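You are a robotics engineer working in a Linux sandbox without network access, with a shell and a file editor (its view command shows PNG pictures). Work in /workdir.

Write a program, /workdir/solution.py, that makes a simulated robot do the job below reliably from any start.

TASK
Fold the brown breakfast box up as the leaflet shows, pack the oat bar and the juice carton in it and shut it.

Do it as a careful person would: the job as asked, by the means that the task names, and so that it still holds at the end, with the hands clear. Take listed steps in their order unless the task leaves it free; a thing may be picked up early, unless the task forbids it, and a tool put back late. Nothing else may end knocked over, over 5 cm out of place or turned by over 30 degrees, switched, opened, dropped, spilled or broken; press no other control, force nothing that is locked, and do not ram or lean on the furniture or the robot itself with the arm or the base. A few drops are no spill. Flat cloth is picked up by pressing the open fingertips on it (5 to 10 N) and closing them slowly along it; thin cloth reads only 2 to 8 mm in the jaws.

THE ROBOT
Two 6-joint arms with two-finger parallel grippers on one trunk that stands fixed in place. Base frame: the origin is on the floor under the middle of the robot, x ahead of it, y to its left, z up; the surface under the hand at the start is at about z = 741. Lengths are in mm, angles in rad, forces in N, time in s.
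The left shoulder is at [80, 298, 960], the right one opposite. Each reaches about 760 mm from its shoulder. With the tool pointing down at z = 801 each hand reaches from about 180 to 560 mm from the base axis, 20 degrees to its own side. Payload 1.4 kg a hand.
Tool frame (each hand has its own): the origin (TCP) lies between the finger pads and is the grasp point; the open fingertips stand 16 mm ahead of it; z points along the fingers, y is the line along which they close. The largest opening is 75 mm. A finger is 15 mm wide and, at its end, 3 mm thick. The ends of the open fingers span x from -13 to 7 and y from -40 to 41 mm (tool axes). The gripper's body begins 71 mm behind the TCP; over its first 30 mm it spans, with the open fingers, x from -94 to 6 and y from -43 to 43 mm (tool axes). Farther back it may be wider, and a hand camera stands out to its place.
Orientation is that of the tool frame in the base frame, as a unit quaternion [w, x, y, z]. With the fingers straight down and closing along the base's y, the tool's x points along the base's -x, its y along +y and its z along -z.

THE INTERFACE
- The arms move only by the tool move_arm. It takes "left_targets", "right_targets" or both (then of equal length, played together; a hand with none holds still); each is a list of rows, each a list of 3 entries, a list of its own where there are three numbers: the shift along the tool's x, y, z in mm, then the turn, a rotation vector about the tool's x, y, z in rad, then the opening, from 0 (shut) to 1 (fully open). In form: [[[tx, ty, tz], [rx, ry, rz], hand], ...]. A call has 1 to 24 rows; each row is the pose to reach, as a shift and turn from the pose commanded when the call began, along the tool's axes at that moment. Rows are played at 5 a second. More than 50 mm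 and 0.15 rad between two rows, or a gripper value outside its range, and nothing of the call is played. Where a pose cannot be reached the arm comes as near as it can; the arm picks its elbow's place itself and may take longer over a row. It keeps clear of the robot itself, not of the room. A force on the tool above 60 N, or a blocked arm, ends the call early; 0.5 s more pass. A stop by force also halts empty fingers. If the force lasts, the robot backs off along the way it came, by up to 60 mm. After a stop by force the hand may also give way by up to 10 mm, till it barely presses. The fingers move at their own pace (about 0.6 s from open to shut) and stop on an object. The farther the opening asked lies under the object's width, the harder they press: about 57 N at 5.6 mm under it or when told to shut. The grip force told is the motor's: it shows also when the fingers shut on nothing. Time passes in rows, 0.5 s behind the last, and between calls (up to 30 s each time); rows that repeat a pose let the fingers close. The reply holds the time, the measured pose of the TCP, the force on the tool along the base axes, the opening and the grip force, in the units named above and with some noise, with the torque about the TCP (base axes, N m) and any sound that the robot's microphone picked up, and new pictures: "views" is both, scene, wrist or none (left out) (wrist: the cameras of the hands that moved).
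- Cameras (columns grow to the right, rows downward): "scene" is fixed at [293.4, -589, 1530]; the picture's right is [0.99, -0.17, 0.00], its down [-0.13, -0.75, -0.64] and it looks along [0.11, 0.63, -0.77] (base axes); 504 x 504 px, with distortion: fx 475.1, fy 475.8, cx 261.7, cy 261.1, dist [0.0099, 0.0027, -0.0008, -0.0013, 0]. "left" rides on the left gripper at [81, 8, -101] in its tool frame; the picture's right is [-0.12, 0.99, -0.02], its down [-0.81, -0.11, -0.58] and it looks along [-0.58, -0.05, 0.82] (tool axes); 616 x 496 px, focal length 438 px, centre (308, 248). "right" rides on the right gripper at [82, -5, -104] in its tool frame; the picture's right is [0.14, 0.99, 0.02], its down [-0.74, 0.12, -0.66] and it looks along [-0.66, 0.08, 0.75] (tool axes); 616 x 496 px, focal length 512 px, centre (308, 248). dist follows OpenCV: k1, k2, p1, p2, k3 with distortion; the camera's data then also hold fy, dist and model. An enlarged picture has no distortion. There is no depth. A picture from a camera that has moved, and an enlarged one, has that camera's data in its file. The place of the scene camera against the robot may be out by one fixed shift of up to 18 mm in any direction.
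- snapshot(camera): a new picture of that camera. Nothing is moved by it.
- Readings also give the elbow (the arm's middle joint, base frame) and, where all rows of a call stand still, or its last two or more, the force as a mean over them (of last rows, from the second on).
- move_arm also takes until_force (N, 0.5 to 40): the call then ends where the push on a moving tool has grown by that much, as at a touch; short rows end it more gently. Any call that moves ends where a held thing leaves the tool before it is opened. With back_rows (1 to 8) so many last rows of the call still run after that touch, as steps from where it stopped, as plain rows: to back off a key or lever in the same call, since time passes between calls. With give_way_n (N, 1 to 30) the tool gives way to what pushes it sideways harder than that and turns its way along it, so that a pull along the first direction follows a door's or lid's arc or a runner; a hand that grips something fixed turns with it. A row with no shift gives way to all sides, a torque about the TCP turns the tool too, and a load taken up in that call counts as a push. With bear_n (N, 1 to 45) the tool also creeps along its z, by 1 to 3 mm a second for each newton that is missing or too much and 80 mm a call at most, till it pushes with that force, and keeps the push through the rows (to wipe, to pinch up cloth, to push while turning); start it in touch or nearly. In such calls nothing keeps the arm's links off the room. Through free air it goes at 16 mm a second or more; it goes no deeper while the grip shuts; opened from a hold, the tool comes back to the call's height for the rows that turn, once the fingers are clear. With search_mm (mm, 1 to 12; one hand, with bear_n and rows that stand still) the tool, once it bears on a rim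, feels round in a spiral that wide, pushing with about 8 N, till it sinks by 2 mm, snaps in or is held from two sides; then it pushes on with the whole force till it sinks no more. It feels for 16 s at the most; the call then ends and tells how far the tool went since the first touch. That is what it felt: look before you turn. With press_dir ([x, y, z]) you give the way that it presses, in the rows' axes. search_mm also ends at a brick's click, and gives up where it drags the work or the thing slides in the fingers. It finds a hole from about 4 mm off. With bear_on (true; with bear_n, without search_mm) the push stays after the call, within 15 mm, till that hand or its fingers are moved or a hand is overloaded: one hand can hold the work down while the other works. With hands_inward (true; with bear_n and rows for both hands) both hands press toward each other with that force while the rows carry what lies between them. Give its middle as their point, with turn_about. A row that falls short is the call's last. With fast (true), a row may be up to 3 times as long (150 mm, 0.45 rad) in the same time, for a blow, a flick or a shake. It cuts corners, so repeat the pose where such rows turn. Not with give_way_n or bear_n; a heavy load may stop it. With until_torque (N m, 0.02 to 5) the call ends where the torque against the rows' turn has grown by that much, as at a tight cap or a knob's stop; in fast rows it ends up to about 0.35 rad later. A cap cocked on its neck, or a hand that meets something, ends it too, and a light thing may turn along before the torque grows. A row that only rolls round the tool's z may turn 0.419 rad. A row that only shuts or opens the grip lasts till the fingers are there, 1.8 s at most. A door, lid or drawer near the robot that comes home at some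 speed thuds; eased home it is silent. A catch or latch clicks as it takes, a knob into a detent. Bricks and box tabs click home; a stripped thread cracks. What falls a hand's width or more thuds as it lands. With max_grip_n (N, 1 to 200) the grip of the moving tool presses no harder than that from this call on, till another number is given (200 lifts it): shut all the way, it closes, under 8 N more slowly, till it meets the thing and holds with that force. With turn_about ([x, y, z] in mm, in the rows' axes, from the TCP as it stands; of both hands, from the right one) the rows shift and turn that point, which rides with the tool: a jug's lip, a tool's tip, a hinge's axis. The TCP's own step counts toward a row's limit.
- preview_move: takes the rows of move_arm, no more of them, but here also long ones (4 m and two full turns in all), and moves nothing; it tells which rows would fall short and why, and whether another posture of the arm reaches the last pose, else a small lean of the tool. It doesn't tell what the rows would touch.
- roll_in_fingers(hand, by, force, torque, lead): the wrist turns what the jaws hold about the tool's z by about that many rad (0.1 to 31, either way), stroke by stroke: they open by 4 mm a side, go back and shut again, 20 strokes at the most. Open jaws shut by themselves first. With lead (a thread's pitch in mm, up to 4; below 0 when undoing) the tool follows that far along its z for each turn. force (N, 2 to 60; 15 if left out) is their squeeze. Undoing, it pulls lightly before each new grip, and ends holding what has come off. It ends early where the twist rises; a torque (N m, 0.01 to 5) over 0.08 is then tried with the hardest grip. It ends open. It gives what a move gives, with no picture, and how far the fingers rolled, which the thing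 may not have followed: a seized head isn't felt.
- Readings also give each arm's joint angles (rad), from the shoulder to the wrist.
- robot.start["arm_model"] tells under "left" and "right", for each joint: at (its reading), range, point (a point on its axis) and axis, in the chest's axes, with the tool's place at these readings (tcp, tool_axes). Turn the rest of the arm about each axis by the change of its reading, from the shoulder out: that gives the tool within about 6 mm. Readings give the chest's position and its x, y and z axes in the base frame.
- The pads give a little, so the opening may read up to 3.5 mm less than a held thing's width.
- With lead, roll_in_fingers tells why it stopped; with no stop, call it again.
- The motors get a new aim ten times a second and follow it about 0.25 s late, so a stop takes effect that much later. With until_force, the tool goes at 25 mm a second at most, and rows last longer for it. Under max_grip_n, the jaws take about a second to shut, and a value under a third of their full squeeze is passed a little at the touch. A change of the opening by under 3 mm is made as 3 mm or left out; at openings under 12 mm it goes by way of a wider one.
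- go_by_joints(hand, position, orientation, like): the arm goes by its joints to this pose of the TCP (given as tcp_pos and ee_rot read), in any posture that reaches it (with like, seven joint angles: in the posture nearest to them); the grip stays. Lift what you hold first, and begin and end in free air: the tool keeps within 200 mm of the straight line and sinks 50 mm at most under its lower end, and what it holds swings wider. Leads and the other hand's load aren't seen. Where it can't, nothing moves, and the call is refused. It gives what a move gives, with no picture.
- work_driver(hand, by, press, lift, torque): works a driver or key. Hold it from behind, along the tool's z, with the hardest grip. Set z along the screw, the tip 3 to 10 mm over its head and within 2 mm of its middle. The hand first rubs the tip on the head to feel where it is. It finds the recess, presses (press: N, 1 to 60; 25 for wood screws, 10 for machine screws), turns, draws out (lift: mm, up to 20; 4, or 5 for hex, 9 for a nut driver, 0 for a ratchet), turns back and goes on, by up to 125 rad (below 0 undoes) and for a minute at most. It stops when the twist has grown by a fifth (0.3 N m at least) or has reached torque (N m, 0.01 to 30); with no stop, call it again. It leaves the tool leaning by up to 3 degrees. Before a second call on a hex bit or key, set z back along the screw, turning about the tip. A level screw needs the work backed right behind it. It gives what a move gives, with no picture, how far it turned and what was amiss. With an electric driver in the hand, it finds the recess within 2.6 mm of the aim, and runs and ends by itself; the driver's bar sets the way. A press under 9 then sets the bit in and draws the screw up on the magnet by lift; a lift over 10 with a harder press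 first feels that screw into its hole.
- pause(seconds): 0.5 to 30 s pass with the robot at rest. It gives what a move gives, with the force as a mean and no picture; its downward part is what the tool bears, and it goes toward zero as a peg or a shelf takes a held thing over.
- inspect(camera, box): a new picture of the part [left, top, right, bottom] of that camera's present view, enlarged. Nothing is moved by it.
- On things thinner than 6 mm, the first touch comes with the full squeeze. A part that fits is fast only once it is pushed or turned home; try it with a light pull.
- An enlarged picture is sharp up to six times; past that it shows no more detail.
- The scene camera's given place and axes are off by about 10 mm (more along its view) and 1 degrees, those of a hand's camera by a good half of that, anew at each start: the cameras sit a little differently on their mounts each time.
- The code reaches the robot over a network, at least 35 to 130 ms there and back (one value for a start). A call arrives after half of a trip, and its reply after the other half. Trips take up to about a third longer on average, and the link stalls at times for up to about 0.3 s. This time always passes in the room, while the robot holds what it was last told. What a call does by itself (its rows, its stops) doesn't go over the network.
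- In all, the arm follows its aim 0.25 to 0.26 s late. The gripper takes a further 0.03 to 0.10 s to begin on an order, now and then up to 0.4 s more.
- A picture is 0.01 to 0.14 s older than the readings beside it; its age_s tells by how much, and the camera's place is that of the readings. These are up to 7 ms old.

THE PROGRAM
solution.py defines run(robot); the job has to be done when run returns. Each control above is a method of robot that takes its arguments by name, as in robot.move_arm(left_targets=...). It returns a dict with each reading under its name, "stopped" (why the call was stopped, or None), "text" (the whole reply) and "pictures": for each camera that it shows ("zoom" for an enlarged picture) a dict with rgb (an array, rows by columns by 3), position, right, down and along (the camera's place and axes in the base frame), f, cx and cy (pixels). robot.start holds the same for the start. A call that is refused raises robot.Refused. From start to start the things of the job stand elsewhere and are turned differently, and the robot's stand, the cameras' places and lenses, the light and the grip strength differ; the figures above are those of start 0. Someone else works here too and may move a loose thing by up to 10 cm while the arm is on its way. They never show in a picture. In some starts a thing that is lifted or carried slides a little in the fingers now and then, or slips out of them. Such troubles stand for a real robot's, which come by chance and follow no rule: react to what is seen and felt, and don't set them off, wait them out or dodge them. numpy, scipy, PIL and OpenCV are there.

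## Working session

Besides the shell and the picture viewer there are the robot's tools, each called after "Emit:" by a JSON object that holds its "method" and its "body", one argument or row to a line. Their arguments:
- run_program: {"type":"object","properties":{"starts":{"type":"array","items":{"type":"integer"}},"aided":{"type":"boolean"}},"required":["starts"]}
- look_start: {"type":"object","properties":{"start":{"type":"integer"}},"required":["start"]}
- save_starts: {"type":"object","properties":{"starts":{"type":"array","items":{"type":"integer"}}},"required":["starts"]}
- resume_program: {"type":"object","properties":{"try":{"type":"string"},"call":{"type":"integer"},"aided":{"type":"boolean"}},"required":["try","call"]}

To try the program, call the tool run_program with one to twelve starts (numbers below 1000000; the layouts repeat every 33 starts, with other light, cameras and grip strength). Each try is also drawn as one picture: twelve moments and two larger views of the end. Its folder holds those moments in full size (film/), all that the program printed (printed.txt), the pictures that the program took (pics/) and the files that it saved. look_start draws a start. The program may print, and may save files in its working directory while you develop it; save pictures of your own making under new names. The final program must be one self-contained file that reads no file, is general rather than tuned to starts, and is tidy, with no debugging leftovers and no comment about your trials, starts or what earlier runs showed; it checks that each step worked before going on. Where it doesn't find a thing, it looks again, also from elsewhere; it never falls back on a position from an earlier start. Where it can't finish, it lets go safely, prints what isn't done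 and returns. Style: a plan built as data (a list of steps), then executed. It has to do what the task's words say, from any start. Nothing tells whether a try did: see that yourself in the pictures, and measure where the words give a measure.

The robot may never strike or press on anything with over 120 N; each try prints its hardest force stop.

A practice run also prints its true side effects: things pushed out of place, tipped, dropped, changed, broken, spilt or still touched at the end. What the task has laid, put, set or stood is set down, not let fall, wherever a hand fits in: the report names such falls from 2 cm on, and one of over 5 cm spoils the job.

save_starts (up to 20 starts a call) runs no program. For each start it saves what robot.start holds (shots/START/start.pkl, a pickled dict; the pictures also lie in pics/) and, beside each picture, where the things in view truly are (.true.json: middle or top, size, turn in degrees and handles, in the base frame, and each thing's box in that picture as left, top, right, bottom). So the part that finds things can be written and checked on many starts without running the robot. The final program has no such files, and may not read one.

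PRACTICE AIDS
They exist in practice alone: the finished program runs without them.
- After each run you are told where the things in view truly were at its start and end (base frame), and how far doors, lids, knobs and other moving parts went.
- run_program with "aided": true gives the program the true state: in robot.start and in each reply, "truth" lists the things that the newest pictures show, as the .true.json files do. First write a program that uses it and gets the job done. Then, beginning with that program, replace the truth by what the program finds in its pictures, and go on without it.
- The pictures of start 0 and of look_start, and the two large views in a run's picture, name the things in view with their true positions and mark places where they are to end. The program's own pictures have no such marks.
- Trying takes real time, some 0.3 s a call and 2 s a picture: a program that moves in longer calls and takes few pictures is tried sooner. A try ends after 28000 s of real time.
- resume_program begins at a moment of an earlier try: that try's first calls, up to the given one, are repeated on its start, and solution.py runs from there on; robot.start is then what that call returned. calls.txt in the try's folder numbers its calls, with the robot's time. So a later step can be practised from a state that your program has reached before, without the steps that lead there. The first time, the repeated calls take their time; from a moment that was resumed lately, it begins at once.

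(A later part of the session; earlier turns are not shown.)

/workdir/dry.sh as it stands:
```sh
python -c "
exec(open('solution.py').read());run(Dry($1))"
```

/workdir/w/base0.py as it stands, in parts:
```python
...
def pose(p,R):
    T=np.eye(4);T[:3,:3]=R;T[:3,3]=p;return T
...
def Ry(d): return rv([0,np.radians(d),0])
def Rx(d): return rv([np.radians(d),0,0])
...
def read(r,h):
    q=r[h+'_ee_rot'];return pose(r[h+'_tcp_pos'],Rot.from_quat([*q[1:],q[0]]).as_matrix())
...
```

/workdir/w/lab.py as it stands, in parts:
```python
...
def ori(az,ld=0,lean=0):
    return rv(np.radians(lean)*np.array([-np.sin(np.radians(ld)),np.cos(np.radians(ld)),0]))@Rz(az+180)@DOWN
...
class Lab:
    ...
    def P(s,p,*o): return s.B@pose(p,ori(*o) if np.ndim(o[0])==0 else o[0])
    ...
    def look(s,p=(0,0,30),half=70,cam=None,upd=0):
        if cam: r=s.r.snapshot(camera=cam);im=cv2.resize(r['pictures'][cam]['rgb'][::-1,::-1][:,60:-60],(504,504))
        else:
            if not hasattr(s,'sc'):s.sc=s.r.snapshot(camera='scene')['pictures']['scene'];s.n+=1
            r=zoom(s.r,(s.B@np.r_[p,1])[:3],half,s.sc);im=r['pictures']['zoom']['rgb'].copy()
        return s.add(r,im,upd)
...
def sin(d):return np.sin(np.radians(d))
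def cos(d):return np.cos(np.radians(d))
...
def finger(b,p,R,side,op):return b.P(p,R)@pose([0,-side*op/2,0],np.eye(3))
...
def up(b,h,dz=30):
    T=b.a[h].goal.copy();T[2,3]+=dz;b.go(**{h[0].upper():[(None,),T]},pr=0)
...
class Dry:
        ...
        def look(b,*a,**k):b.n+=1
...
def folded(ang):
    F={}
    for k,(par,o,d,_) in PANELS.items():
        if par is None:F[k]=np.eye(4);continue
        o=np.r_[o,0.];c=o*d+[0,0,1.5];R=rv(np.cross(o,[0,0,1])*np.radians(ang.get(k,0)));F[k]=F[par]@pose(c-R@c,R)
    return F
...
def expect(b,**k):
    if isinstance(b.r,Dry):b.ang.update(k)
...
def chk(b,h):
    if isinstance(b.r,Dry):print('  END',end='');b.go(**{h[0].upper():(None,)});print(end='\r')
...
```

View /workdir/w/m.png

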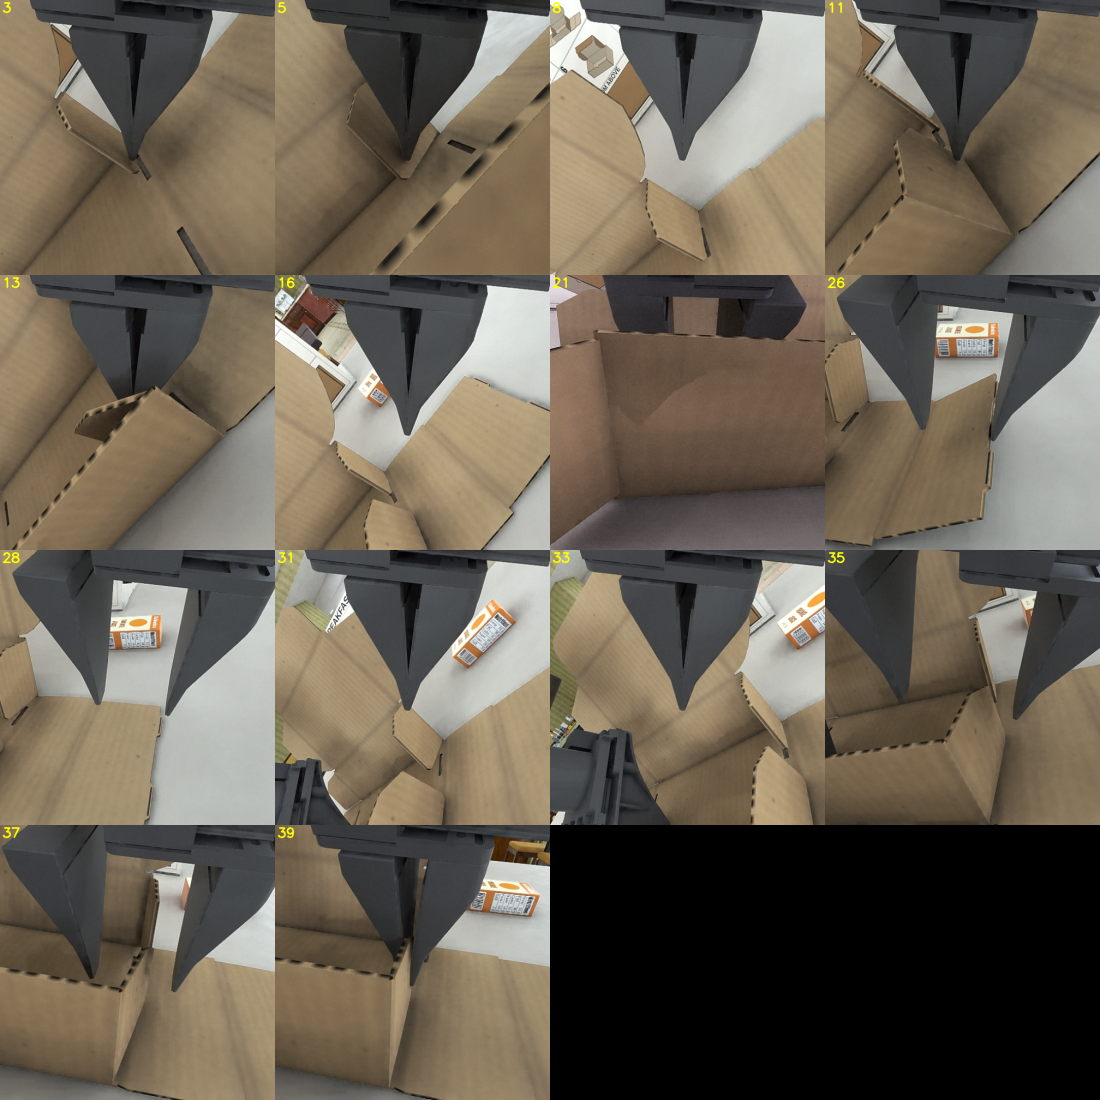

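```bash
cd /workdir; cat w/opt.py; cat runs/035_start6/printed.txt | tail -40
```

```text
exec(open('/workdir/w/lab.py').read())
b=Lab(Dry());b.B=pose([430,0,738],Rz(-90))
for a in b.a.values():a.cal=a.cal*0
SS=np.r_[14-FING[:,2],14-FING[:,2],np.full(len(BODY)+len(SPH)-12,90.)]
def score(h,T,op,ang,touch=(),det=0):
    q=ik(h,T@inv(TIP))
    if q is None:return -99
    m=min((q-LO).min(),(HI-q).min(),(q[2]-.3)*.6)
    if m<0.05 and not det:return -50+m
    I=inv(b.B);M=I@T@inv(TIP);S=np.vstack([FING*[1,s,1,1]+[0,s*op/2,0,0] for s in(1,-1)]+[BODY]);W=balls(h,q,op)
    P=np.vstack([S[:,:3]@M[:3,:3].T+M[:3,3],W[:-12]@I[:3,:3].T+I[:3,3]]);r=np.r_[S[:,3],SPH[:-12,4]]
    p=W[6:];out={'joint':m*80,'robot':(np.hypot(np.maximum(p[:,0]-158,0),np.maximum(abs(p[:,2]-830)-45,0))-SPH[6:,4]).min()*.6}
    k=1/np.clip(SS/80,.01,1);far=SS>20;out['table']=((P[:,2]-r-3)*k)[far].min()
    for n,F in folded(ang).items():
        Q=(P-F[:3,3])@F[:3,:3];d=np.hypot(polydist(Q[:,:2],PANELS[n][3]),Q[:,2]-1.5)-1.5-r
        out[n]=(d*k)[far].min()+(12 if n in touch else 0)
    return {k:round(float(v)) for k,v in sorted(out.items(),key=lambda e:e[1])[:4]} if det else min(out.values())
def best(h,p,op,ang,touch=(),azs=range(-165,76,30),side=0):
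    from scipy.optimize import minimize
    print('--',np.round(p),ang)
    for az in azs:
        T=lambda x:b.P(p,az,np.degrees(np.arctan2(x[1],x[0])),np.hypot(*x))@pose([0,-side*op/2,0],np.eye(3));f=lambda x:-score(h,T(x),op,ang,touch)
        G=[(x,y) for x in range(-30,76,20) for y in range(-60,21,20)];x=min(G,key=f)
        x=minimize(f,x,method='Nelder-Mead',options=dict(maxfev=40,initial_simplex=np.array(x)+[[0,0],[8,0],[0,8]])).x
        if f(x)<0:print(az,round(np.degrees(np.arctan2(x[1],x[0]))),round(np.hypot(*x)),score(h,T(x),op,ang,touch,1))
def earpt(ang,sx,sy,E,d=48,h=20,off=4):
    return (folded(ang)['bw' if sy>0 else 'fw']@[sx*(105+d*cos(E)+off*sin(E)),sy*(66.5+h),1.5+d*sin(E)-off*cos(E),1])[:3]
resumed (np.float64(0.5000000000000568), '/workdir/runs/033_start6/state.pkl')
   # 3  box [0. 0. 0.] -0.0 t0 bw=72 fw=93 lfe=-42 rbe=88 rfe=-42 rlw=3
4 r [68.8 42.9 29.1] err [-0.6 -8.7 -4.1] f [-1.   2.3 -1.8] op 0.0
   # 5  box [-0.2  0.   0. ] -0.0 t0 rbe=139
   # 8  box [-0.3 -0.   0. ] -0.0 t0 rbe=82
   # 11  box [0.1 0.  0. ] 0.0 t0 rfe=88
12 r [ 68.8 -35.6  20.4] err [ 2.8  3.5 -2.1] f [-1.2 -0.5 -0.5] op 0.0
   # 13  box [0.1 0.  0. ] 0.0 t0 fw=90 rfe=141
   # 16  box [0.1 0.  0. ] 0.0 t0 rfe=84
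20 l [-60.   -5.    3.8] err [ -6.3 -12.   -4. ] f [ -0.9   0.  -17.6] op 24.0
   # 21  box [0. 0. 0.] 0.0 t0
flick right [250.3  -5.    0. ] [array([5.8, 4.7]), array([3.1, 1.7]), array([-14.7,  46.7])]
   # 26  box [0. 0. 0.] 0.0 t0 riw=13 row=6 rwt=13
   # 28  box [0. 0. 0.] 0.0 t0 riw=-0 row=0 rwt=-0
30 r [183.6  -8.   93.6] err [-2.5 -2.1  1.4] f [-0.1  0.1  0.2] op 0.0
   # 31  box [-0.8  0.4  0. ] 0.2 t0
32 r [102.7  -8.  123.1] err [-5.1 -4.2  0.4] f [ 0.8 -0.3  0.1] op 0.0
   # 33  box [-0.8  0.4  0. ] 0.2 t0
34 r [88.1 -8.  63.4] err [  7.6 -10.2 -11.6] f [-0.5  0.1 -0.5] op 68.0
   # 35  box [-0.8  0.4  0. ] 0.2 t0 fw=92 rfe=81
36 r [91.5 -8.  42.8] err [12.4 -8.2 -8.7] f [ 0.5 -0.4  2.4] op 48.1
   # 37  box [-0.8  0.4  0. ] 0.2 t0
38 r [110.  -8.  30.] err [-5.7 -2.3 -2.1] f [1.5 0.3 1.2] op 2.2
   # 39  box [-0.8  0.4  0. ] 0.2 t0 rfe=90
```

```bash
cd /workdir; cat >> w/lab.py <<'E'
def side_fn(b,sx,Y=-5):
    h='right' if sx>0 else 'left';k=h[0]
    def F(p,lean,op,f=(0,0,0)):
        R=Ry(sx*lean)@Rx(10)@ori(-90);return (finger(b,[sx*p[0],Y,p[-1]],R,-np.sign(R[0,1]*sx),op),op,np.array([sx*f[0],0,f[-1]],float))
    def W(o,i,lean,op,f=0,r=46):
        M=folded({'row':o,'rwt':i/2,'riw':i/2})['riw'];return F((M@[184.1+r,0,-1.5,1])[:3],lean,op,M[:3,2]*f)
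    return h,(lambda W,**kw:b.go(**{k.upper():W},**kw)),F,W,(lambda o,i:(b.expect(**{k+'ow':o,k+'wt':i/2,k+'iw':i/2}),chk(b,h),b.look(cam=h)))
def side_up(b,sx):
    h,go,F,W,ex=side_fn(b,sx);op=50
    go([F([255,40],10,op),F([255,15],10,op)],pr=0);go(F([255,6],10,op),v=30,pr=0)
    go([F([254,0],10,op,[0,-1.5]),F([250,0],10,op,[-5,-2.5]),F([250,0],10,op,[-5,-1]),F([250,0],10,op,[-5,0]),F([250,0],10,op,[-5,1])],v=30,pr=0)
    go([F([248,15],10,op,[-5,0]),F([243,30],12,op,[-4.5,-.5]),F([236,45],20,op,[-4,-.5]),F([218,62],35,op,[-3,0]),W(38,30,50,op,1)],v=60);ex(38,30)
    go([W(60,20,50,op,1),W(78,12,50,op,1),W(90,10,50,op,1.5)],v=80);ex(90,10)
E
cat > solution.py <<'E'
exec(open('/workdir/w/lab.py').read())
def run(robot):
    b=Lab(robot);P=b.P;b.expect(fw=91,lfe=-42,rfe=84,rbe=82,bw=72)
    side_up(b,1);h,go,F,W,ex=side_fn(b,1)
    go([W(90,30,45,50,2),W(90,50,38,50,2.5),W(90,70,32,60,2.5),W(90,90,26,68,2.5)],v=60);ex(90,90)
    go([W(90,105,18,62,2.5),W(90,120,8,56,2.5),W(90,135,0,48,2.5)],v=40);ex(90,135)
E
sh dry.sh "'035',137"
```

```text
  gap 1 r table:5f2@1.0
  gap 2 r table:-4f2@1.0 riw:3f2@1.0
  gap 3 r table:-10f2@0.6 riw:-3f2@0.5
  gap 4 r table:-7f2@0.0 riw:-1f2@0.0
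  END  gap 5 r riw:-1f2@0.3
  gap 7 r riw:-10f49@0.9
  END  gap 8 r riw:-0f2@0.3
  gap 10 r rfe:5f2@0.8 row:4f2@0.8 rwt:2f2@0.5 riw:-7f34@0.4
  END  gap 11 r rfe:6f2@1.0 row:9f2@1.0 riw:1f2@0.3
  gap 13 r rfe:0f2@0.7 row:3f2@0.7 rwt:6f28@1.0 riw:-6f34@1.0
  END  gap 14 r rfe:2f7@1.0 row:6f28@1.0 rwt:6f28@1.0 riw:2f2@0.3

```

Emit:
{"method": "resume_program", "body": {
  "try": "035_start6",
  "call": 137,
  "aided": true
}}

```text
start 6: the program ran to its end; ended at 333 s after 11 calls; force stops 0; side effects: togo is still touched; picture: runs/036_start6/film.png
truly, at the start (base frame, mm): brown breakfast box middle [405.0, 51.0, 734.0], turned -86.0 degrees; oat bar middle [398.0, 422.0, 742.0], turned -111.0 degrees; brown breakfast box inside top [409.0, 51.0, 735.0], turned -86.0 degrees; juice carton middle [639.0, -189.0, 748.0], turned -176.0 degrees; brown breakfast box left front ear middle [297.0, 179.0, 734.0], turned to -0.0 degrees (shut 90.0, open 0.0); brown breakfast box left outer wall middle [396.0, 194.0, 734.0], turned to 0.0 degrees (shut 90.0, open 0.0); brown breakfast box left wall top middle [393.0, 231.0, 734.0], turned to 0.0 degrees (shut 90.0, open 0.0); brown breakfast box left inner wall middle [391.0, 269.0, 734.0], turned to 0.0 degrees (shut 90.0, open 0.0); brown breakfast box front wall middle [304.0, 45.0, 734.0], turned to 0.0 degrees (shut 90.0, open 0.0); brown breakfast box left back ear middle [496.0, 192.0, 734.0], turned to 0.0 degrees (shut 90.0, open 0.0); brown breakfast box back wall middle [506.0, 57.0, 734.0], turned to -0.0 degrees (shut 90.0, open 0.0); brown breakfast box right inner wall middle [418.0, -167.0, 734.0], turned to 0.0 degrees (shut 90.0, open 0.0); brown breakfast box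 right front ear middle [314.0, -90.0, 734.0], turned to -0.0 degrees (shut 90.0, open 0.0); brown breakfast box right outer wall middle [414.0, -92.0, 734.0], turned to 0.0 degrees (shut 90.0, open 0.0); brown breakfast box right wall top middle [416.0, -130.0, 734.0], turned to 0.0 degrees (shut 90.0, open 0.0); brown breakfast box left lid wing middle [598.0, 186.0, 734.0], turned to 0.0 degrees (shut 90.0, open 0.0)
truly, at the end (base frame, mm): brown breakfast box middle [430.0, 0.0, 734.0], turned -89.0 degrees; brown breakfast box inside top [434.0, 0.0, 735.0], turned -89.0 degrees; juice carton middle [639.0, -189.0, 748.0], turned -176.0 degrees; brown breakfast box right front ear middle [396.0, -108.0, 767.0], turned to 83.8 degrees (shut 90.0, open 0.0); brown breakfast box right outer wall middle [433.0, -143.0, 734.0], turned to -0.0 degrees (shut 90.0, open 0.0); brown breakfast box right back ear middle [481.0, -108.0, 775.0], turned to 82.2 degrees (shut 90.0, open 0.0); brown breakfast box front wall middle [364.0, -1.0, 768.0], turned to 90.0 degrees (shut 90.0, open 0.0); brown breakfast box right wall top middle [433.0, -180.0, 734.0], turned to 1.0 degrees (shut 90.0, open 0.0); brown breakfast box left front ear middle [342.0, 126.0, 767.0], turned to -41.8 degrees (shut 90.0, open 0.0); brown breakfast box back wall middle [508.0, 2.0, 767.0], turned to 71.7 degrees (shut 90.0, open 0.0); brown breakfast box left back ear middle [506.0, 137.0, 765.0], turned to -1.3 degrees (shut 90.0, open 0.0); brown breakfast box right inner wall middle [434.0, -218.0, 735.0], turned to 1.0 degrees (shut 90.0, open 0.0); brown breakfast box right lid wing middle [540.0, -121.0, 863.0], turned to 3.2 degrees (shut 90.0, open 0.0); brown breakfast box left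 lid wing middle [537.0, 125.0, 862.0], turned to 0.0 degrees (shut 90.0, open 0.0); brown breakfast box lid middle [539.0, 2.0, 861.0], turned to 0.2 degrees (shut 90.0, open 0.0); brown breakfast box tuck flap middle [569.0, 3.0, 952.0], turned to -0.0 degrees (shut 90.0, open 0.0)
truly, parts that move: brown breakfast box left front ear turns from 90 (shut) to 0 (open) degrees: -0 at the start, -41.8 to -0 on the way, -41.8 at the end; brown breakfast box left outer wall turns from 90 (shut) to 0 (open) degrees: 0 at the start, 0 to 0.1 on the way, 0 at the end; brown breakfast box left wall top turns from 90 (shut) to 0 (open) degrees: 0 at the start, 0 to 0 on the way, 0 at the end; brown breakfast box left inner wall turns from 90 (shut) to 0 (open) degrees: 0 at the start, 0 to 0.3 on the way, 0.2 at the end; brown breakfast box front wall turns from 90 (shut) to 0 (open) degrees: 0 at the start, 0 to 93.4 on the way, 90 at the end; brown breakfast box left back ear turns from 90 (shut) to 0 (open) degrees: 0 at the start, -1.3 to 0 on the way, -1.3 at the end; brown breakfast box back wall turns from 90 (shut) to 0 (open) degrees: -0 at the start, -0 to 71.7 on the way, 71.7 at the end; brown breakfast box right inner wall turns from 90 (shut) to 0 (open) degrees: 0 at the start, 0 to 1 on the way, 1 at the end
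resumed (np.float64(1.3999999999998778), '/workdir/runs/035_start6/state.pkl')
4 r [202.9  -5.   71.8] err [-4.7 -3.1  1. ] f [0.9 0.1 1.1] op 50.2
   # 5  box [0. 0. 0.] 0.0 t0 bw=72 fw=90 lfe=-42 rbe=82 rfe=84 rlw=3
6 r [118.8  -5.  103.9] err [-2.3 -3.6 -1.1] f [-0.4  0.4  0.3] op 50.2
   # 7  box [0. 0. 0.] 0.0 t0
8 r [88.1 -5.  63.4] err [ 5.6 -8.1 -8.4] f [-0.9  0.3 -2. ] op 68.3
   # 9  box [0. 0. 0.] 0.0 t0
10 r [91.5 -5.  42.8] err [11.8 -7.  -9. ] f [ 0.6 -0.3  2.6] op 48.3
   # 11  box [0. 0. 0.] 0.0 t0
```

View /workdir/w/m.png

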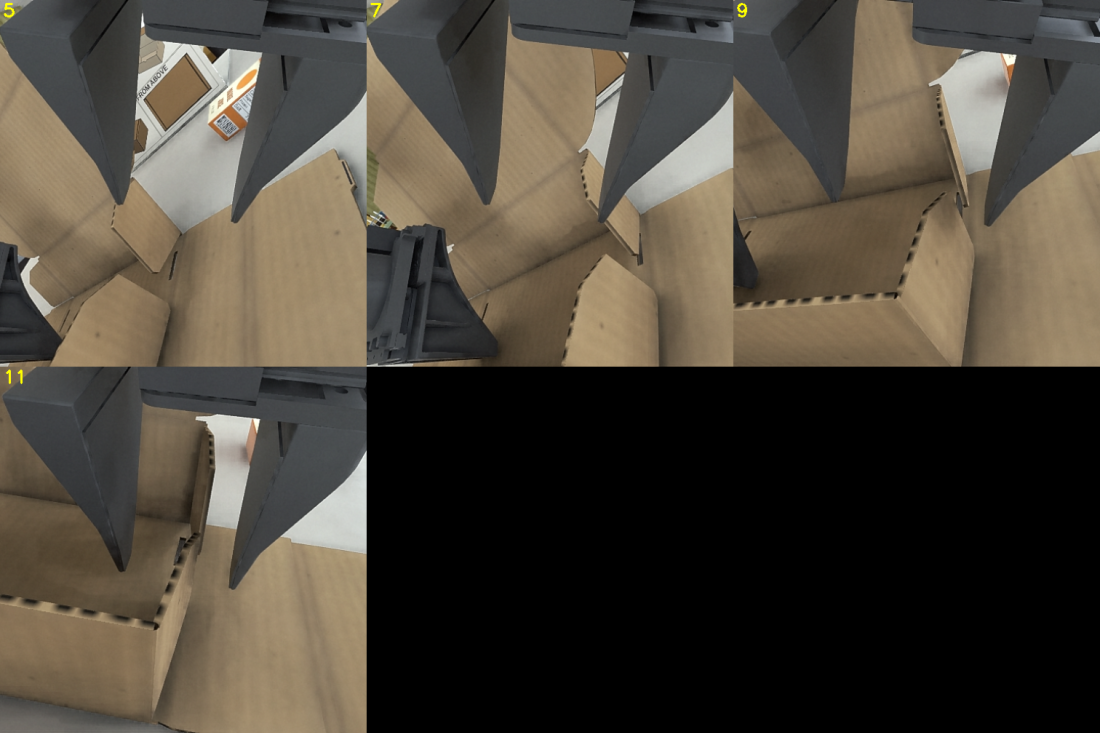

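```bash
cd /workdir; cat > solution.py <<'E'
exec(open('/workdir/w/lab.py').read())
def run(robot):
    b=Lab(robot);P=b.P;b.expect(fw=91,lfe=-42,rfe=84,rbe=82,bw=72)
    h,go,F,W,ex=side_fn(b,1);op=50
    go([F([255,40],10,op),F([255,15],10,op)],pr=0);go(F([255,6],10,op),v=30,pr=0)
    go([F([254,0],10,op,[0,-1.5]),F([250,0],10,op,[-5,-2.5]),F([250,0],10,op,[-5,-1]),F([250,0],10,op,[-5,0]),F([250,0],10,op,[-5,1])],v=30,pr=0)
    go([F([249,12],10,op,[-6,0]),F([245,24],10,op,[-6,-.5]),F([236,34],10,op,[-6,-.5]),F([218,42],10,op,[-5,-.5]),F([205,48],10,op,[-4.5,-.5])],v=60);ex(38,30)
    go([F([205,55],45,op,[-4,0])],v=60);ex(38,30)
    go([W(38,30,50,op,2)],v=60);ex(38,30)
    go([W(60,20,50,op,1),W(78,12,50,op,1),W(90,10,50,op,1.5)],v=80);ex(90,10)
    go([W(90,30,45,50,2),W(90,50,38,50,2.5),W(90,70,32,60,2.5),W(90,90,26,68,2.5)],v=60);ex(90,90)
    go([W(90,105,18,62,2.5),W(90,120,8,56,2.5),W(90,135,0,48,2.5)],v=40);ex(90,135)
E
```

```text
(no output)
```

Emit:
{"method": "resume_program", "body": {
  "try": "035_start6",
  "call": 137,
  "aided": true
}}

```text
start 6: the program ran to its end; ended at 336 s after 15 calls; force stops 0; side effects: togo is still touched; picture: runs/037_start6/film.png
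truly, at the start (base frame, mm): brown breakfast box middle [405.0, 51.0, 734.0], turned -86.0 degrees; oat bar middle [398.0, 422.0, 742.0], turned -111.0 degrees; brown breakfast box inside top [409.0, 51.0, 735.0], turned -86.0 degrees; juice carton middle [639.0, -189.0, 748.0], turned -176.0 degrees; brown breakfast box left front ear middle [297.0, 179.0, 734.0], turned to -0.0 degrees (shut 90.0, open 0.0); brown breakfast box left outer wall middle [396.0, 194.0, 734.0], turned to 0.0 degrees (shut 90.0, open 0.0); brown breakfast box left wall top middle [393.0, 231.0, 734.0], turned to 0.0 degrees (shut 90.0, open 0.0); brown breakfast box left inner wall middle [391.0, 269.0, 734.0], turned to 0.0 degrees (shut 90.0, open 0.0); brown breakfast box front wall middle [304.0, 45.0, 734.0], turned to 0.0 degrees (shut 90.0, open 0.0); brown breakfast box left back ear middle [496.0, 192.0, 734.0], turned to 0.0 degrees (shut 90.0, open 0.0); brown breakfast box back wall middle [506.0, 57.0, 734.0], turned to -0.0 degrees (shut 90.0, open 0.0); brown breakfast box right inner wall middle [418.0, -167.0, 734.0], turned to 0.0 degrees (shut 90.0, open 0.0); brown breakfast box right front ear middle [314.0, -90.0, 734.0], turned to -0.0 degrees (shut 90.0, open 0.0); brown breakfast box right outer wall middle [414.0, -92.0, 734.0], turned to 0.0 degrees (shut 90.0, open 0.0); brown breakfast box right wall top middle [416.0, -130.0, 734.0], turned to 0.0 degrees (shut 90.0, open 0.0); brown breakfast box left lid wing middle [598.0, 186.0, 734.0], turned to 0.0 degrees (shut 90.0, open 0.0)
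truly, at the end (base frame, mm): brown breakfast box middle [430.0, 0.0, 734.0], turned -89.0 degrees; brown breakfast box inside top [434.0, 0.0, 735.0], turned -89.0 degrees; juice carton middle [639.0, -189.0, 748.0], turned -176.0 degrees; brown breakfast box right front ear middle [396.0, -108.0, 767.0], turned to 83.8 degrees (shut 90.0, open 0.0); brown breakfast box right outer wall middle [433.0, -143.0, 734.0], turned to -0.0 degrees (shut 90.0, open 0.0); brown breakfast box right back ear middle [481.0, -108.0, 775.0], turned to 82.2 degrees (shut 90.0, open 0.0); brown breakfast box front wall middle [364.0, -1.0, 768.0], turned to 90.0 degrees (shut 90.0, open 0.0); brown breakfast box right wall top middle [433.0, -180.0, 734.0], turned to 1.0 degrees (shut 90.0, open 0.0); brown breakfast box left front ear middle [342.0, 126.0, 767.0], turned to -41.8 degrees (shut 90.0, open 0.0); brown breakfast box back wall middle [508.0, 2.0, 767.0], turned to 71.7 degrees (shut 90.0, open 0.0); brown breakfast box left back ear middle [506.0, 137.0, 765.0], turned to -1.3 degrees (shut 90.0, open 0.0); brown breakfast box right inner wall middle [434.0, -218.0, 735.0], turned to 1.0 degrees (shut 90.0, open 0.0); brown breakfast box right lid wing middle [540.0, -121.0, 863.0], turned to 3.2 degrees (shut 90.0, open 0.0); brown breakfast box left lid wing middle [537.0, 125.0, 862.0], turned to 0.0 degrees (shut 90.0, open 0.0); brown breakfast box lid middle [539.0, 2.0, 861.0], turned to 0.2 degrees (shut 90.0, open 0.0); brown breakfast box tuck flap middle [569.0, 3.0, 952.0], turned to -0.0 degrees (shut 90.0, open 0.0)
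truly, parts that move: brown breakfast box left front ear turns from 90 (shut) to 0 (open) degrees: -0 at the start, -41.8 to -0 on the way, -41.8 at the end; brown breakfast box left outer wall turns from 90 (shut) to 0 (open) degrees: 0 at the start, 0 to 0 on the way, 0 at the end; brown breakfast box left wall top turns from 90 (shut) to 0 (open) degrees: 0 at the start, 0 to 0 on the way, 0 at the end; brown breakfast box left inner wall turns from 90 (shut) to 0 (open) degrees: 0 at the start, 0 to 0.2 on the way, 0.2 at the end; brown breakfast box front wall turns from 90 (shut) to 0 (open) degrees: 0 at the start, 0 to 90 on the way, 90 at the end; brown breakfast box left back ear turns from 90 (shut) to 0 (open) degrees: 0 at the start, -1.3 to 0 on the way, -1.3 at the end; brown breakfast box back wall turns from 90 (shut) to 0 (open) degrees: -0 at the start, -0 to 71.7 on the way, 71.7 at the end; brown breakfast box right inner wall turns from 90 (shut) to 0 (open) degrees: 0 at the start, 0 to 1 on the way, 1 at the end
resumed (np.float64(1.4999999999999005), '/workdir/runs/035_start6/state.pkl')
4 r [229.6  -5.   43.7] err [-20.1  -3.2  -0.1] f [ 0.1 -0.1  1. ] op 50.2
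   # 5  box [0. 0. 0.] 0.0 t0 bw=72 fw=90 lfe=-42 rbe=82 rfe=84 rlw=3
6 r [222.7  -5.   37.3] err [-11.6  -7.4   2.4] f [-0.7  0.5  0.7] op 50.2
   # 7  box [0. 0. 0.] 0.0 t0
8 r [202.9  -5.   71.8] err [-7.1 -4.3  5.4] f [-0.5  0.5 -0.3] op 50.2
   # 9  box [0. 0. 0.] 0.0 t0
10 r [118.8  -5.  103.9] err [-2.8 -4.1 -1.4] f [-0.5  0.3 -0.1] op 50.2
   # 11  box [0. 0. 0.] 0.0 t0
12 r [88.1 -5.  63.4] err [ 4.5 -8.2 -9.7] f [-0.2  0.2 -1. ] op 68.3
   # 13  box [0. 0. 0.] 0.0 t0
14 r [91.5 -5.  42.8] err [13.6 -8.2 -9. ] f [ 0.3 -0.2  2.8] op 48.3
   # 15  box [0. 0. 0.] 0.0 t0
```

View /workdir/w/m.png

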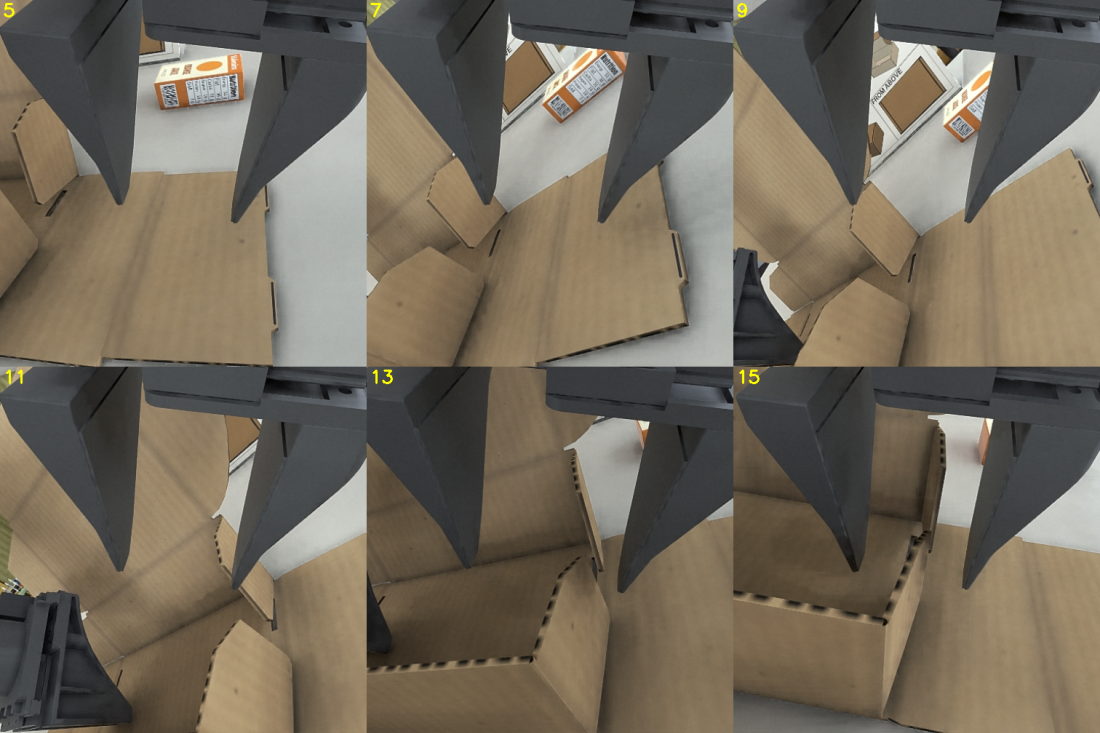

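```bash
cd /workdir; cat > solution.py <<'E'
exec(open('/workdir/w/lab.py').read())
def run(robot):
    b=Lab(robot);P=b.P;b.expect(fw=91,lfe=-42,rfe=84,rbe=82,bw=72)
    h,go,F,W,ex=side_fn(b,1);op=0
    up(b,'left',110)
    pt=lambda r:pose([-65,-66.5,1.5+r],ori(180))
    b.go(L=[(b.B@pt(110),30),b.B@pt(35)],pr=0);b.go(L=(None,0),hold=3,pr=0)
    tilt=lambda a:b.B@pose([-108,0,0],Ry(-a))@pose([108,0,0],np.eye(3))@pt(35)
    b.go(L=(tilt(7),0,[0,0,1]),R=[F([275,40],50,0),F([268,8],52,0)]);b.look(cam=h)
    go(F([232,8],52,0),v=60);b.go(L=(tilt(0),0,[0,0,-3]),R=W(5,25,55,0),v=60);b.look(cam=h)
    go([W(20,35,58,0,.5),W(40,30,58,0,1)],v=60);ex(40,30)
    go([W(60,20,55,0,1),W(78,12,52,0,1),W(90,10,50,0,1.5)],v=80);ex(90,10)
    go([W(90,30,45,10,2),W(90,50,38,30,2.5),W(90,70,32,55,2.5),W(90,90,26,68,2.5)],v=60);ex(90,90)
    go([W(90,105,18,62,2.5),W(90,120,8,56,2.5),W(90,135,0,48,2.5)],v=40);ex(90,135)
E
```

```text
(no output)
```

Emit:
{"method": "resume_program", "body": {
  "try": "035_start6",
  "call": 137,
  "aided": true
}}

```text
start 6: the program ran to its end; ended at 341 s after 16 calls; force stops 0; side effects: togo front is still touched; togo right inner is still touched; picture: runs/038_start6/film.png
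truly, at the start (base frame, mm): brown breakfast box middle [405.0, 51.0, 734.0], turned -86.0 degrees; oat bar middle [398.0, 422.0, 742.0], turned -111.0 degrees; brown breakfast box inside top [409.0, 51.0, 735.0], turned -86.0 degrees; juice carton middle [639.0, -189.0, 748.0], turned -176.0 degrees; brown breakfast box left front ear middle [297.0, 179.0, 734.0], turned to -0.0 degrees (shut 90.0, open 0.0); brown breakfast box left outer wall middle [396.0, 194.0, 734.0], turned to 0.0 degrees (shut 90.0, open 0.0); brown breakfast box left wall top middle [393.0, 231.0, 734.0], turned to 0.0 degrees (shut 90.0, open 0.0); brown breakfast box left inner wall middle [391.0, 269.0, 734.0], turned to 0.0 degrees (shut 90.0, open 0.0); brown breakfast box front wall middle [304.0, 45.0, 734.0], turned to 0.0 degrees (shut 90.0, open 0.0); brown breakfast box left back ear middle [496.0, 192.0, 734.0], turned to 0.0 degrees (shut 90.0, open 0.0); brown breakfast box back wall middle [506.0, 57.0, 734.0], turned to -0.0 degrees (shut 90.0, open 0.0); brown breakfast box right inner wall middle [418.0, -167.0, 734.0], turned to 0.0 degrees (shut 90.0, open 0.0); brown breakfast box right front ear middle [314.0, -90.0, 734.0], turned to -0.0 degrees (shut 90.0, open 0.0); brown breakfast box right outer wall middle [414.0, -92.0, 734.0], turned to 0.0 degrees (shut 90.0, open 0.0); brown breakfast box right wall top middle [416.0, -130.0, 734.0], turned to 0.0 degrees (shut 90.0, open 0.0); brown breakfast box left lid wing middle [598.0, 186.0, 734.0], turned to 0.0 degrees (shut 90.0, open 0.0)
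truly, at the end (base frame, mm): brown breakfast box middle [431.0, 3.0, 734.0], turned -88.0 degrees; oat bar middle [398.0, 422.0, 742.0], turned -111.0 degrees; brown breakfast box inside top [435.0, 3.0, 735.0], turned -88.0 degrees; juice carton middle [639.0, -189.0, 748.0], turned -176.0 degrees; brown breakfast box right inner wall middle [434.0, -71.0, 798.0], turned to 94.2 degrees (shut 90.0, open 0.0); brown breakfast box right wall top middle [435.0, -104.0, 806.0], turned to 15.6 degrees (shut 90.0, open 0.0); brown breakfast box right outer wall middle [435.0, -105.0, 769.0], turned to 90.3 degrees (shut 90.0, open 0.0); brown breakfast box right front ear middle [399.0, -103.0, 767.0], turned to 90.0 degrees (shut 90.0, open 0.0); brown breakfast box left front ear middle [340.0, 127.0, 767.0], turned to -41.8 degrees (shut 90.0, open 0.0); brown breakfast box front wall middle [365.0, 0.0, 768.0], turned to 89.9 degrees (shut 90.0, open 0.0); brown breakfast box right back ear middle [484.0, -100.0, 775.0], turned to 91.4 degrees (shut 90.0, open 0.0); brown breakfast box back wall middle [509.0, 5.0, 767.0], turned to 71.4 degrees (shut 90.0, open 0.0); brown breakfast box right lid wing middle [544.0, -117.0, 862.0], turned to 3.2 degrees (shut 90.0, open 0.0); brown breakfast box lid middle [541.0, 6.0, 861.0], turned to 0.0 degrees (shut 90.0, open 0.0); brown breakfast box left back ear middle [504.0, 140.0, 765.0], turned to -1.3 degrees (shut 90.0, open 0.0); brown breakfast box left inner wall middle [424.0, 221.0, 737.0], turned to 1.1 degrees (shut 90.0, open 0.0)
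truly, parts that move: brown breakfast box left front ear turns from 90 (shut) to 0 (open) degrees: -0 at the start, -41.8 to -0 on the way, -41.8 at the end; brown breakfast box left outer wall turns from 90 (shut) to 0 (open) degrees: 0 at the start, 0 to 1.9 on the way, 0.6 at the end; brown breakfast box left wall top turns from 90 (shut) to 0 (open) degrees: 0 at the start, 0 to 1.2 on the way, 1.2 at the end; brown breakfast box left inner wall turns from 90 (shut) to 0 (open) degrees: 0 at the start, 0 to 1.2 on the way, 1.1 at the end; brown breakfast box front wall turns from 90 (shut) to 0 (open) degrees: 0 at the start, 0 to 90.1 on the way, 89.9 at the end; brown breakfast box left back ear turns from 90 (shut) to 0 (open) degrees: 0 at the start, -1.3 to 0 on the way, -1.3 at the end; brown breakfast box back wall turns from 90 (shut) to 0 (open) degrees: -0 at the start, -0 to 71.7 on the way, 71.4 at the end; brown breakfast box right inner wall turns from 90 (shut) to 0 (open) degrees: 0 at the start, 0 to 94.2 on the way, 94.2 at the end
resumed (np.float64(1.4999999999999005), '/workdir/runs/035_start6/state.pkl')
4 l [-69.8 -66.5  41.5] err [-4.1 -0.9  1.9] f [ 0.5  0.4 -0.9] op 2.2
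4 r [268.  -5.   8.] err [-1.2 -5.2 -2.1] f [-0.1  0.7 -0.2] op 0.0
   # 5  box [-2.2 -3.  16. ] -0.5 t6 bw=71 fw=90 lfe=-42 low=2 rbe=82 rfe=84
6 r [232.  -5.   8.] err [-1.6 -4.1  0.2] f [ 0.   0.6 -0.3] op 0.0
7 l [-65.  -66.5  36.5] err [-2.8 -0.7 -3.1] f [ 0.2 -0.5 -0.2] op 2.2
7 r [224.9  -5.   29.9] err [ 1.8 -1.1 -3.7] f [-0.4 -0.1  0.6] op 0.0
   # 8  box [-0.4  1.4  0. ] 0.3 t0 riw=5 rlw=3 row=12 rwt=6
9 r [183.6  -5.   93.6] err [ 0.8 -0.7 -3.5] f [-1.1 -0.4  0.6] op 0.0
   # 10  box [-1.4  1.4  0. ] 0.7 t0 rfe=86 riw=7 row=44 rwt=8
11 r [102.7  -5.  123.1] err [-1.7  0.9  0.2] f [-0.5 -0.6 -0.2] op 0.0
   # 12  box [-1.8  1.4  0. ] 0.8 t0 rbe=89 row=89
13 r [88.1 -5.  63.4] err [-7.4 -2.8  2.6] f [ 0.8  0.5 -4.1] op 68.3
   # 14  box [-2.  1.  0.] 1.0 t0 rbe=91 rfe=90 riw=50 rwt=38
   CLEAR 15 arm -7 [10, 11] body 133
15 r [91.5 -5.  42.8] err [-7.7 -1.4 17.5] f [  1.2   2.  -11.5] op 48.1
   # 16  box [-2.4  1.   0. ] 1.1 t0 riw=94 row=90 rwt=16
```

View /workdir/w/m.png

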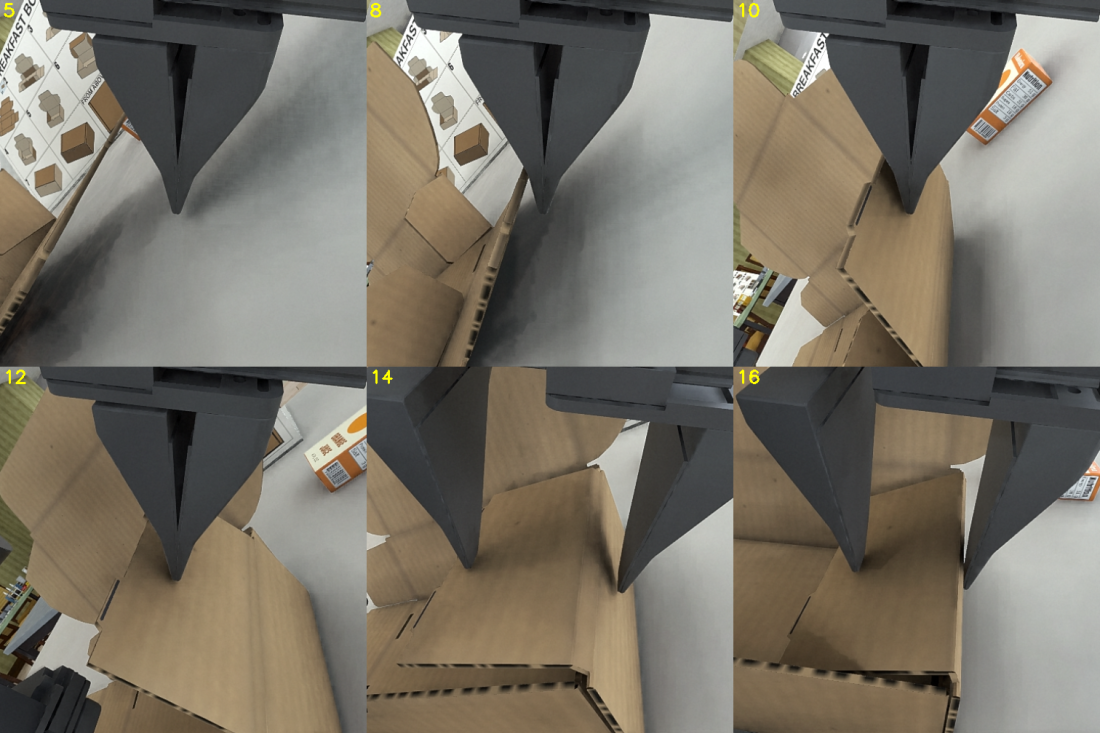

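```bash
cd /workdir; cat >> w/lab.py <<'E'
def ear_grip(sx,sy,W,E,beta,cam=1,d=16,r=30,out=0):
    a=np.array([sx,0,0.]);t=np.array([0,sy,0.]);u=cos(beta)*a+sin(beta)*t;x=cam*(cos(beta)*t-sin(beta)*a)
    w='b' if sy>0 else 'f';e='rl'[sx<0]+w+'e'
    return folded({w+'w':W,e:E})[e]@pose(a*(105+d)+t*(66.5+r)+[0,0,1.5]+u*out,np.array([x,np.cross(-u,x),-u]).T)
E
cat > solution.py <<'E'
exec(open('/workdir/w/lab.py').read())
def run(robot):
    b=Lab(robot);P=b.P;b.expect(fw=91,lfe=-42,rfe=84,rbe=82,bw=72)
    h,go,F,W,ex=side_fn(b,1);op=0
    up(b,'left',110)
    G=lambda W,**k:ear_grip(-1,1,W,0,35,d=18,**k)
    b.go(L=[P([-200,-40,130],-30,200,25),(b.B@G(72,out=80),24),b.B@G(72)],pr=0);b.look(cam='left');b.go(L=(None,0),hold=3,pr=0)
    b.go(L=(b.B@G(94),0,[0,0,-2]),v=40);b.expect(bw=90);chk(b,'left');b.look(cam='left')
    tilt=lambda a:b.B@pose([-108,0,0],Ry(-a))@pose([108,0,0],np.eye(3))@G(94)
    b.go(L=(tilt(7),0,[0,0,0]),R=[F([275,40],50,0),F([268,8],52,0)]);b.look(cam=h)
    go(F([232,8],52,0),v=60);b.go(L=(tilt(-2),0,[0,0,-6]),R=W(5,25,55,0),v=60);b.look(cam=h)
    go([W(20,35,58,0,.5),W(40,30,58,0,1)],v=60)
    go([W(60,20,55,0,1),W(78,12,52,0,1),W(90,10,50,0,1.5)],v=80);ex(90,10)
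    go([W(90,30,45,10,2),W(90,50,38,30,2.5),W(90,70,32,55,2.5),W(90,90,26,68,2.5)],v=60);ex(90,90)
    go([W(90,105,18,62,2.5),W(90,120,8,56,2.5),W(90,135,0,48,2.5)],v=40);ex(90,135)
    go([F([110-o,z],0,o) for o,z in((40,35),(32,32),(24,30),(16,30),(8,30),(0,30))],hold=3);ex(90,180)
E
sh dry.sh "'035',137"
```

```text
  gap 1 l table:-53f2@0.0 base:-9f49@0.1 fw:-20L6@0.0 lfe:-16L6@0.0 low:-10f49@0.0
  gap 2 l table:-4body@1.0 liw:7body@1.0
  gap 4 l table:-4body@0.1 lbe:-2f2@0.1 liw:7body@0.1
  gap 5 l table:-3body@0.1 lbe:-8f41@0.4 liw:2body@1.0
  END  gap 6 l table:5body@0.3 lbe:-5f41@0.3 liw:2body@0.3
  gap 8 l table:-12body@0.8 lbe:-5f41@0.2 lwt:10f58@0.8 liw:-12body@0.7
  gap 8 r table:6f2@1.0
  gap 10 r table:6f2@0.8 riw:3f2@0.8
  gap 11 l table:-9body@0.2 lbe:-5f41@1.0 liw:-12body@0.2
  gap 11 r table:9f2@0.2 riw:6f2@0.2
  END  gap 15 r riw:-0f2@0.3
  gap 17 r l:-1body@1.0 rfe:4f2@0.8 rbe:6f2@0.9 row:-2f2@0.7 rwt:-2f2@0.6 riw:-4f18@0.2 rlw:-7body@0.9
  END  gap 18 r l:-1body@1.0 rfe:6f2@1.0 rbe:7f2@1.0 row:9f2@1.0 riw:1f2@0.3 rlw:-7body@1.0
  gap 20 r l:-7body@0.6 tf:-37L3@0.7 rfe:0f2@0.7 rbe:3f7@0.7 row:3f2@0.7 rwt:6f28@1.0 riw:-6f34@1.0 rlw:-7body@0.4
  END  gap 21 r l:-7body@1.0 tf:-36L3@0.3 rfe:2f7@1.0 rbe:4f10@1.0 row:6f28@1.0 rwt:6f28@1.0 riw:2f2@0.3 rlw:-7body@1.0
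  gap 23 r l:-10L3@0.7 tf:-38L3@0.7 rfe:-5f23@0.6 rbe:-1f23@0.7 row:-3f4@0.7 rwt:-8f41@0.7 riw:-8f41@0.6 rlw:-7body@0.0
  END  gap 24 r l:-10L3@0.3 tf:-38L3@0.3 rfe:-3f14@0.3 rbe:-1f23@0.3 row:-3f4@0.3 rwt:-9f41@0.3 riw:-7f41@0.3 rlw:-7body@0.3

```

```bash
cd /workdir; sed -i 's/def side_fn(b,sx,Y=-5):/def side_fn(b,sx,Y=0,back=30):/; s/R=Ry(sx\*lean)@Rx(10)@ori(-90)/R=Ry(sx*lean)@Rx(back)@ori(-90)/' w/lab.py; sed -i 's/ear_grip(-1,1,W,0,35,d=18,/ear_grip(-1,1,W,0,45,d=22,r=38,/' solution.py; sh dry.sh "'035',137"
```

```text
  gap 1 l table:-53f2@0.0 base:-9f49@0.1 fw:-20L6@0.0 lfe:-16L6@0.0 low:-10f49@0.0
  gap 4 l lbe:-2f2@0.1
  gap 5 l lbe:-7f34@0.3
  END  gap 6 l lbe:-6f28@0.3
  gap 8 l lbe:-6f34@1.0
  gap 8 r table:5f2@1.0
  gap 10 r table:5f2@0.9 riw:2f2@0.9
  gap 11 l lbe:-6f28@1.0
  gap 11 r table:8f2@0.2 riw:5f2@0.2
  END  gap 15 r riw:-1f2@0.3
  gap 17 r rfe:4f2@0.9 rbe:4f2@0.9 row:-3f2@0.7 rwt:-3f2@0.6 riw:-5f23@0.2
  END  gap 18 r rfe:5f2@1.0 rbe:5f2@1.0 row:8f2@1.0 riw:-0f2@0.3
  gap 20 r rfe:0f2@0.7 rbe:-0f2@0.7 row:3f2@0.7 rwt:6f28@1.0 riw:-7f34@1.0
  END  gap 21 r rfe:3f7@1.0 rbe:1f2@1.0 row:6f28@1.0 rwt:6f28@1.0 riw:1f2@0.3
  gap 23 r rfe:-5f23@0.6 rbe:-1f2@0.0 row:-3f4@0.7 rwt:-9f49@0.7 riw:-9f49@0.7
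  END  gap 24 r rfe:-3f14@0.3 rbe:-0f2@0.3 row:-3f4@0.3 rwt:-8f41@0.3 riw:-7f41@0.3

```

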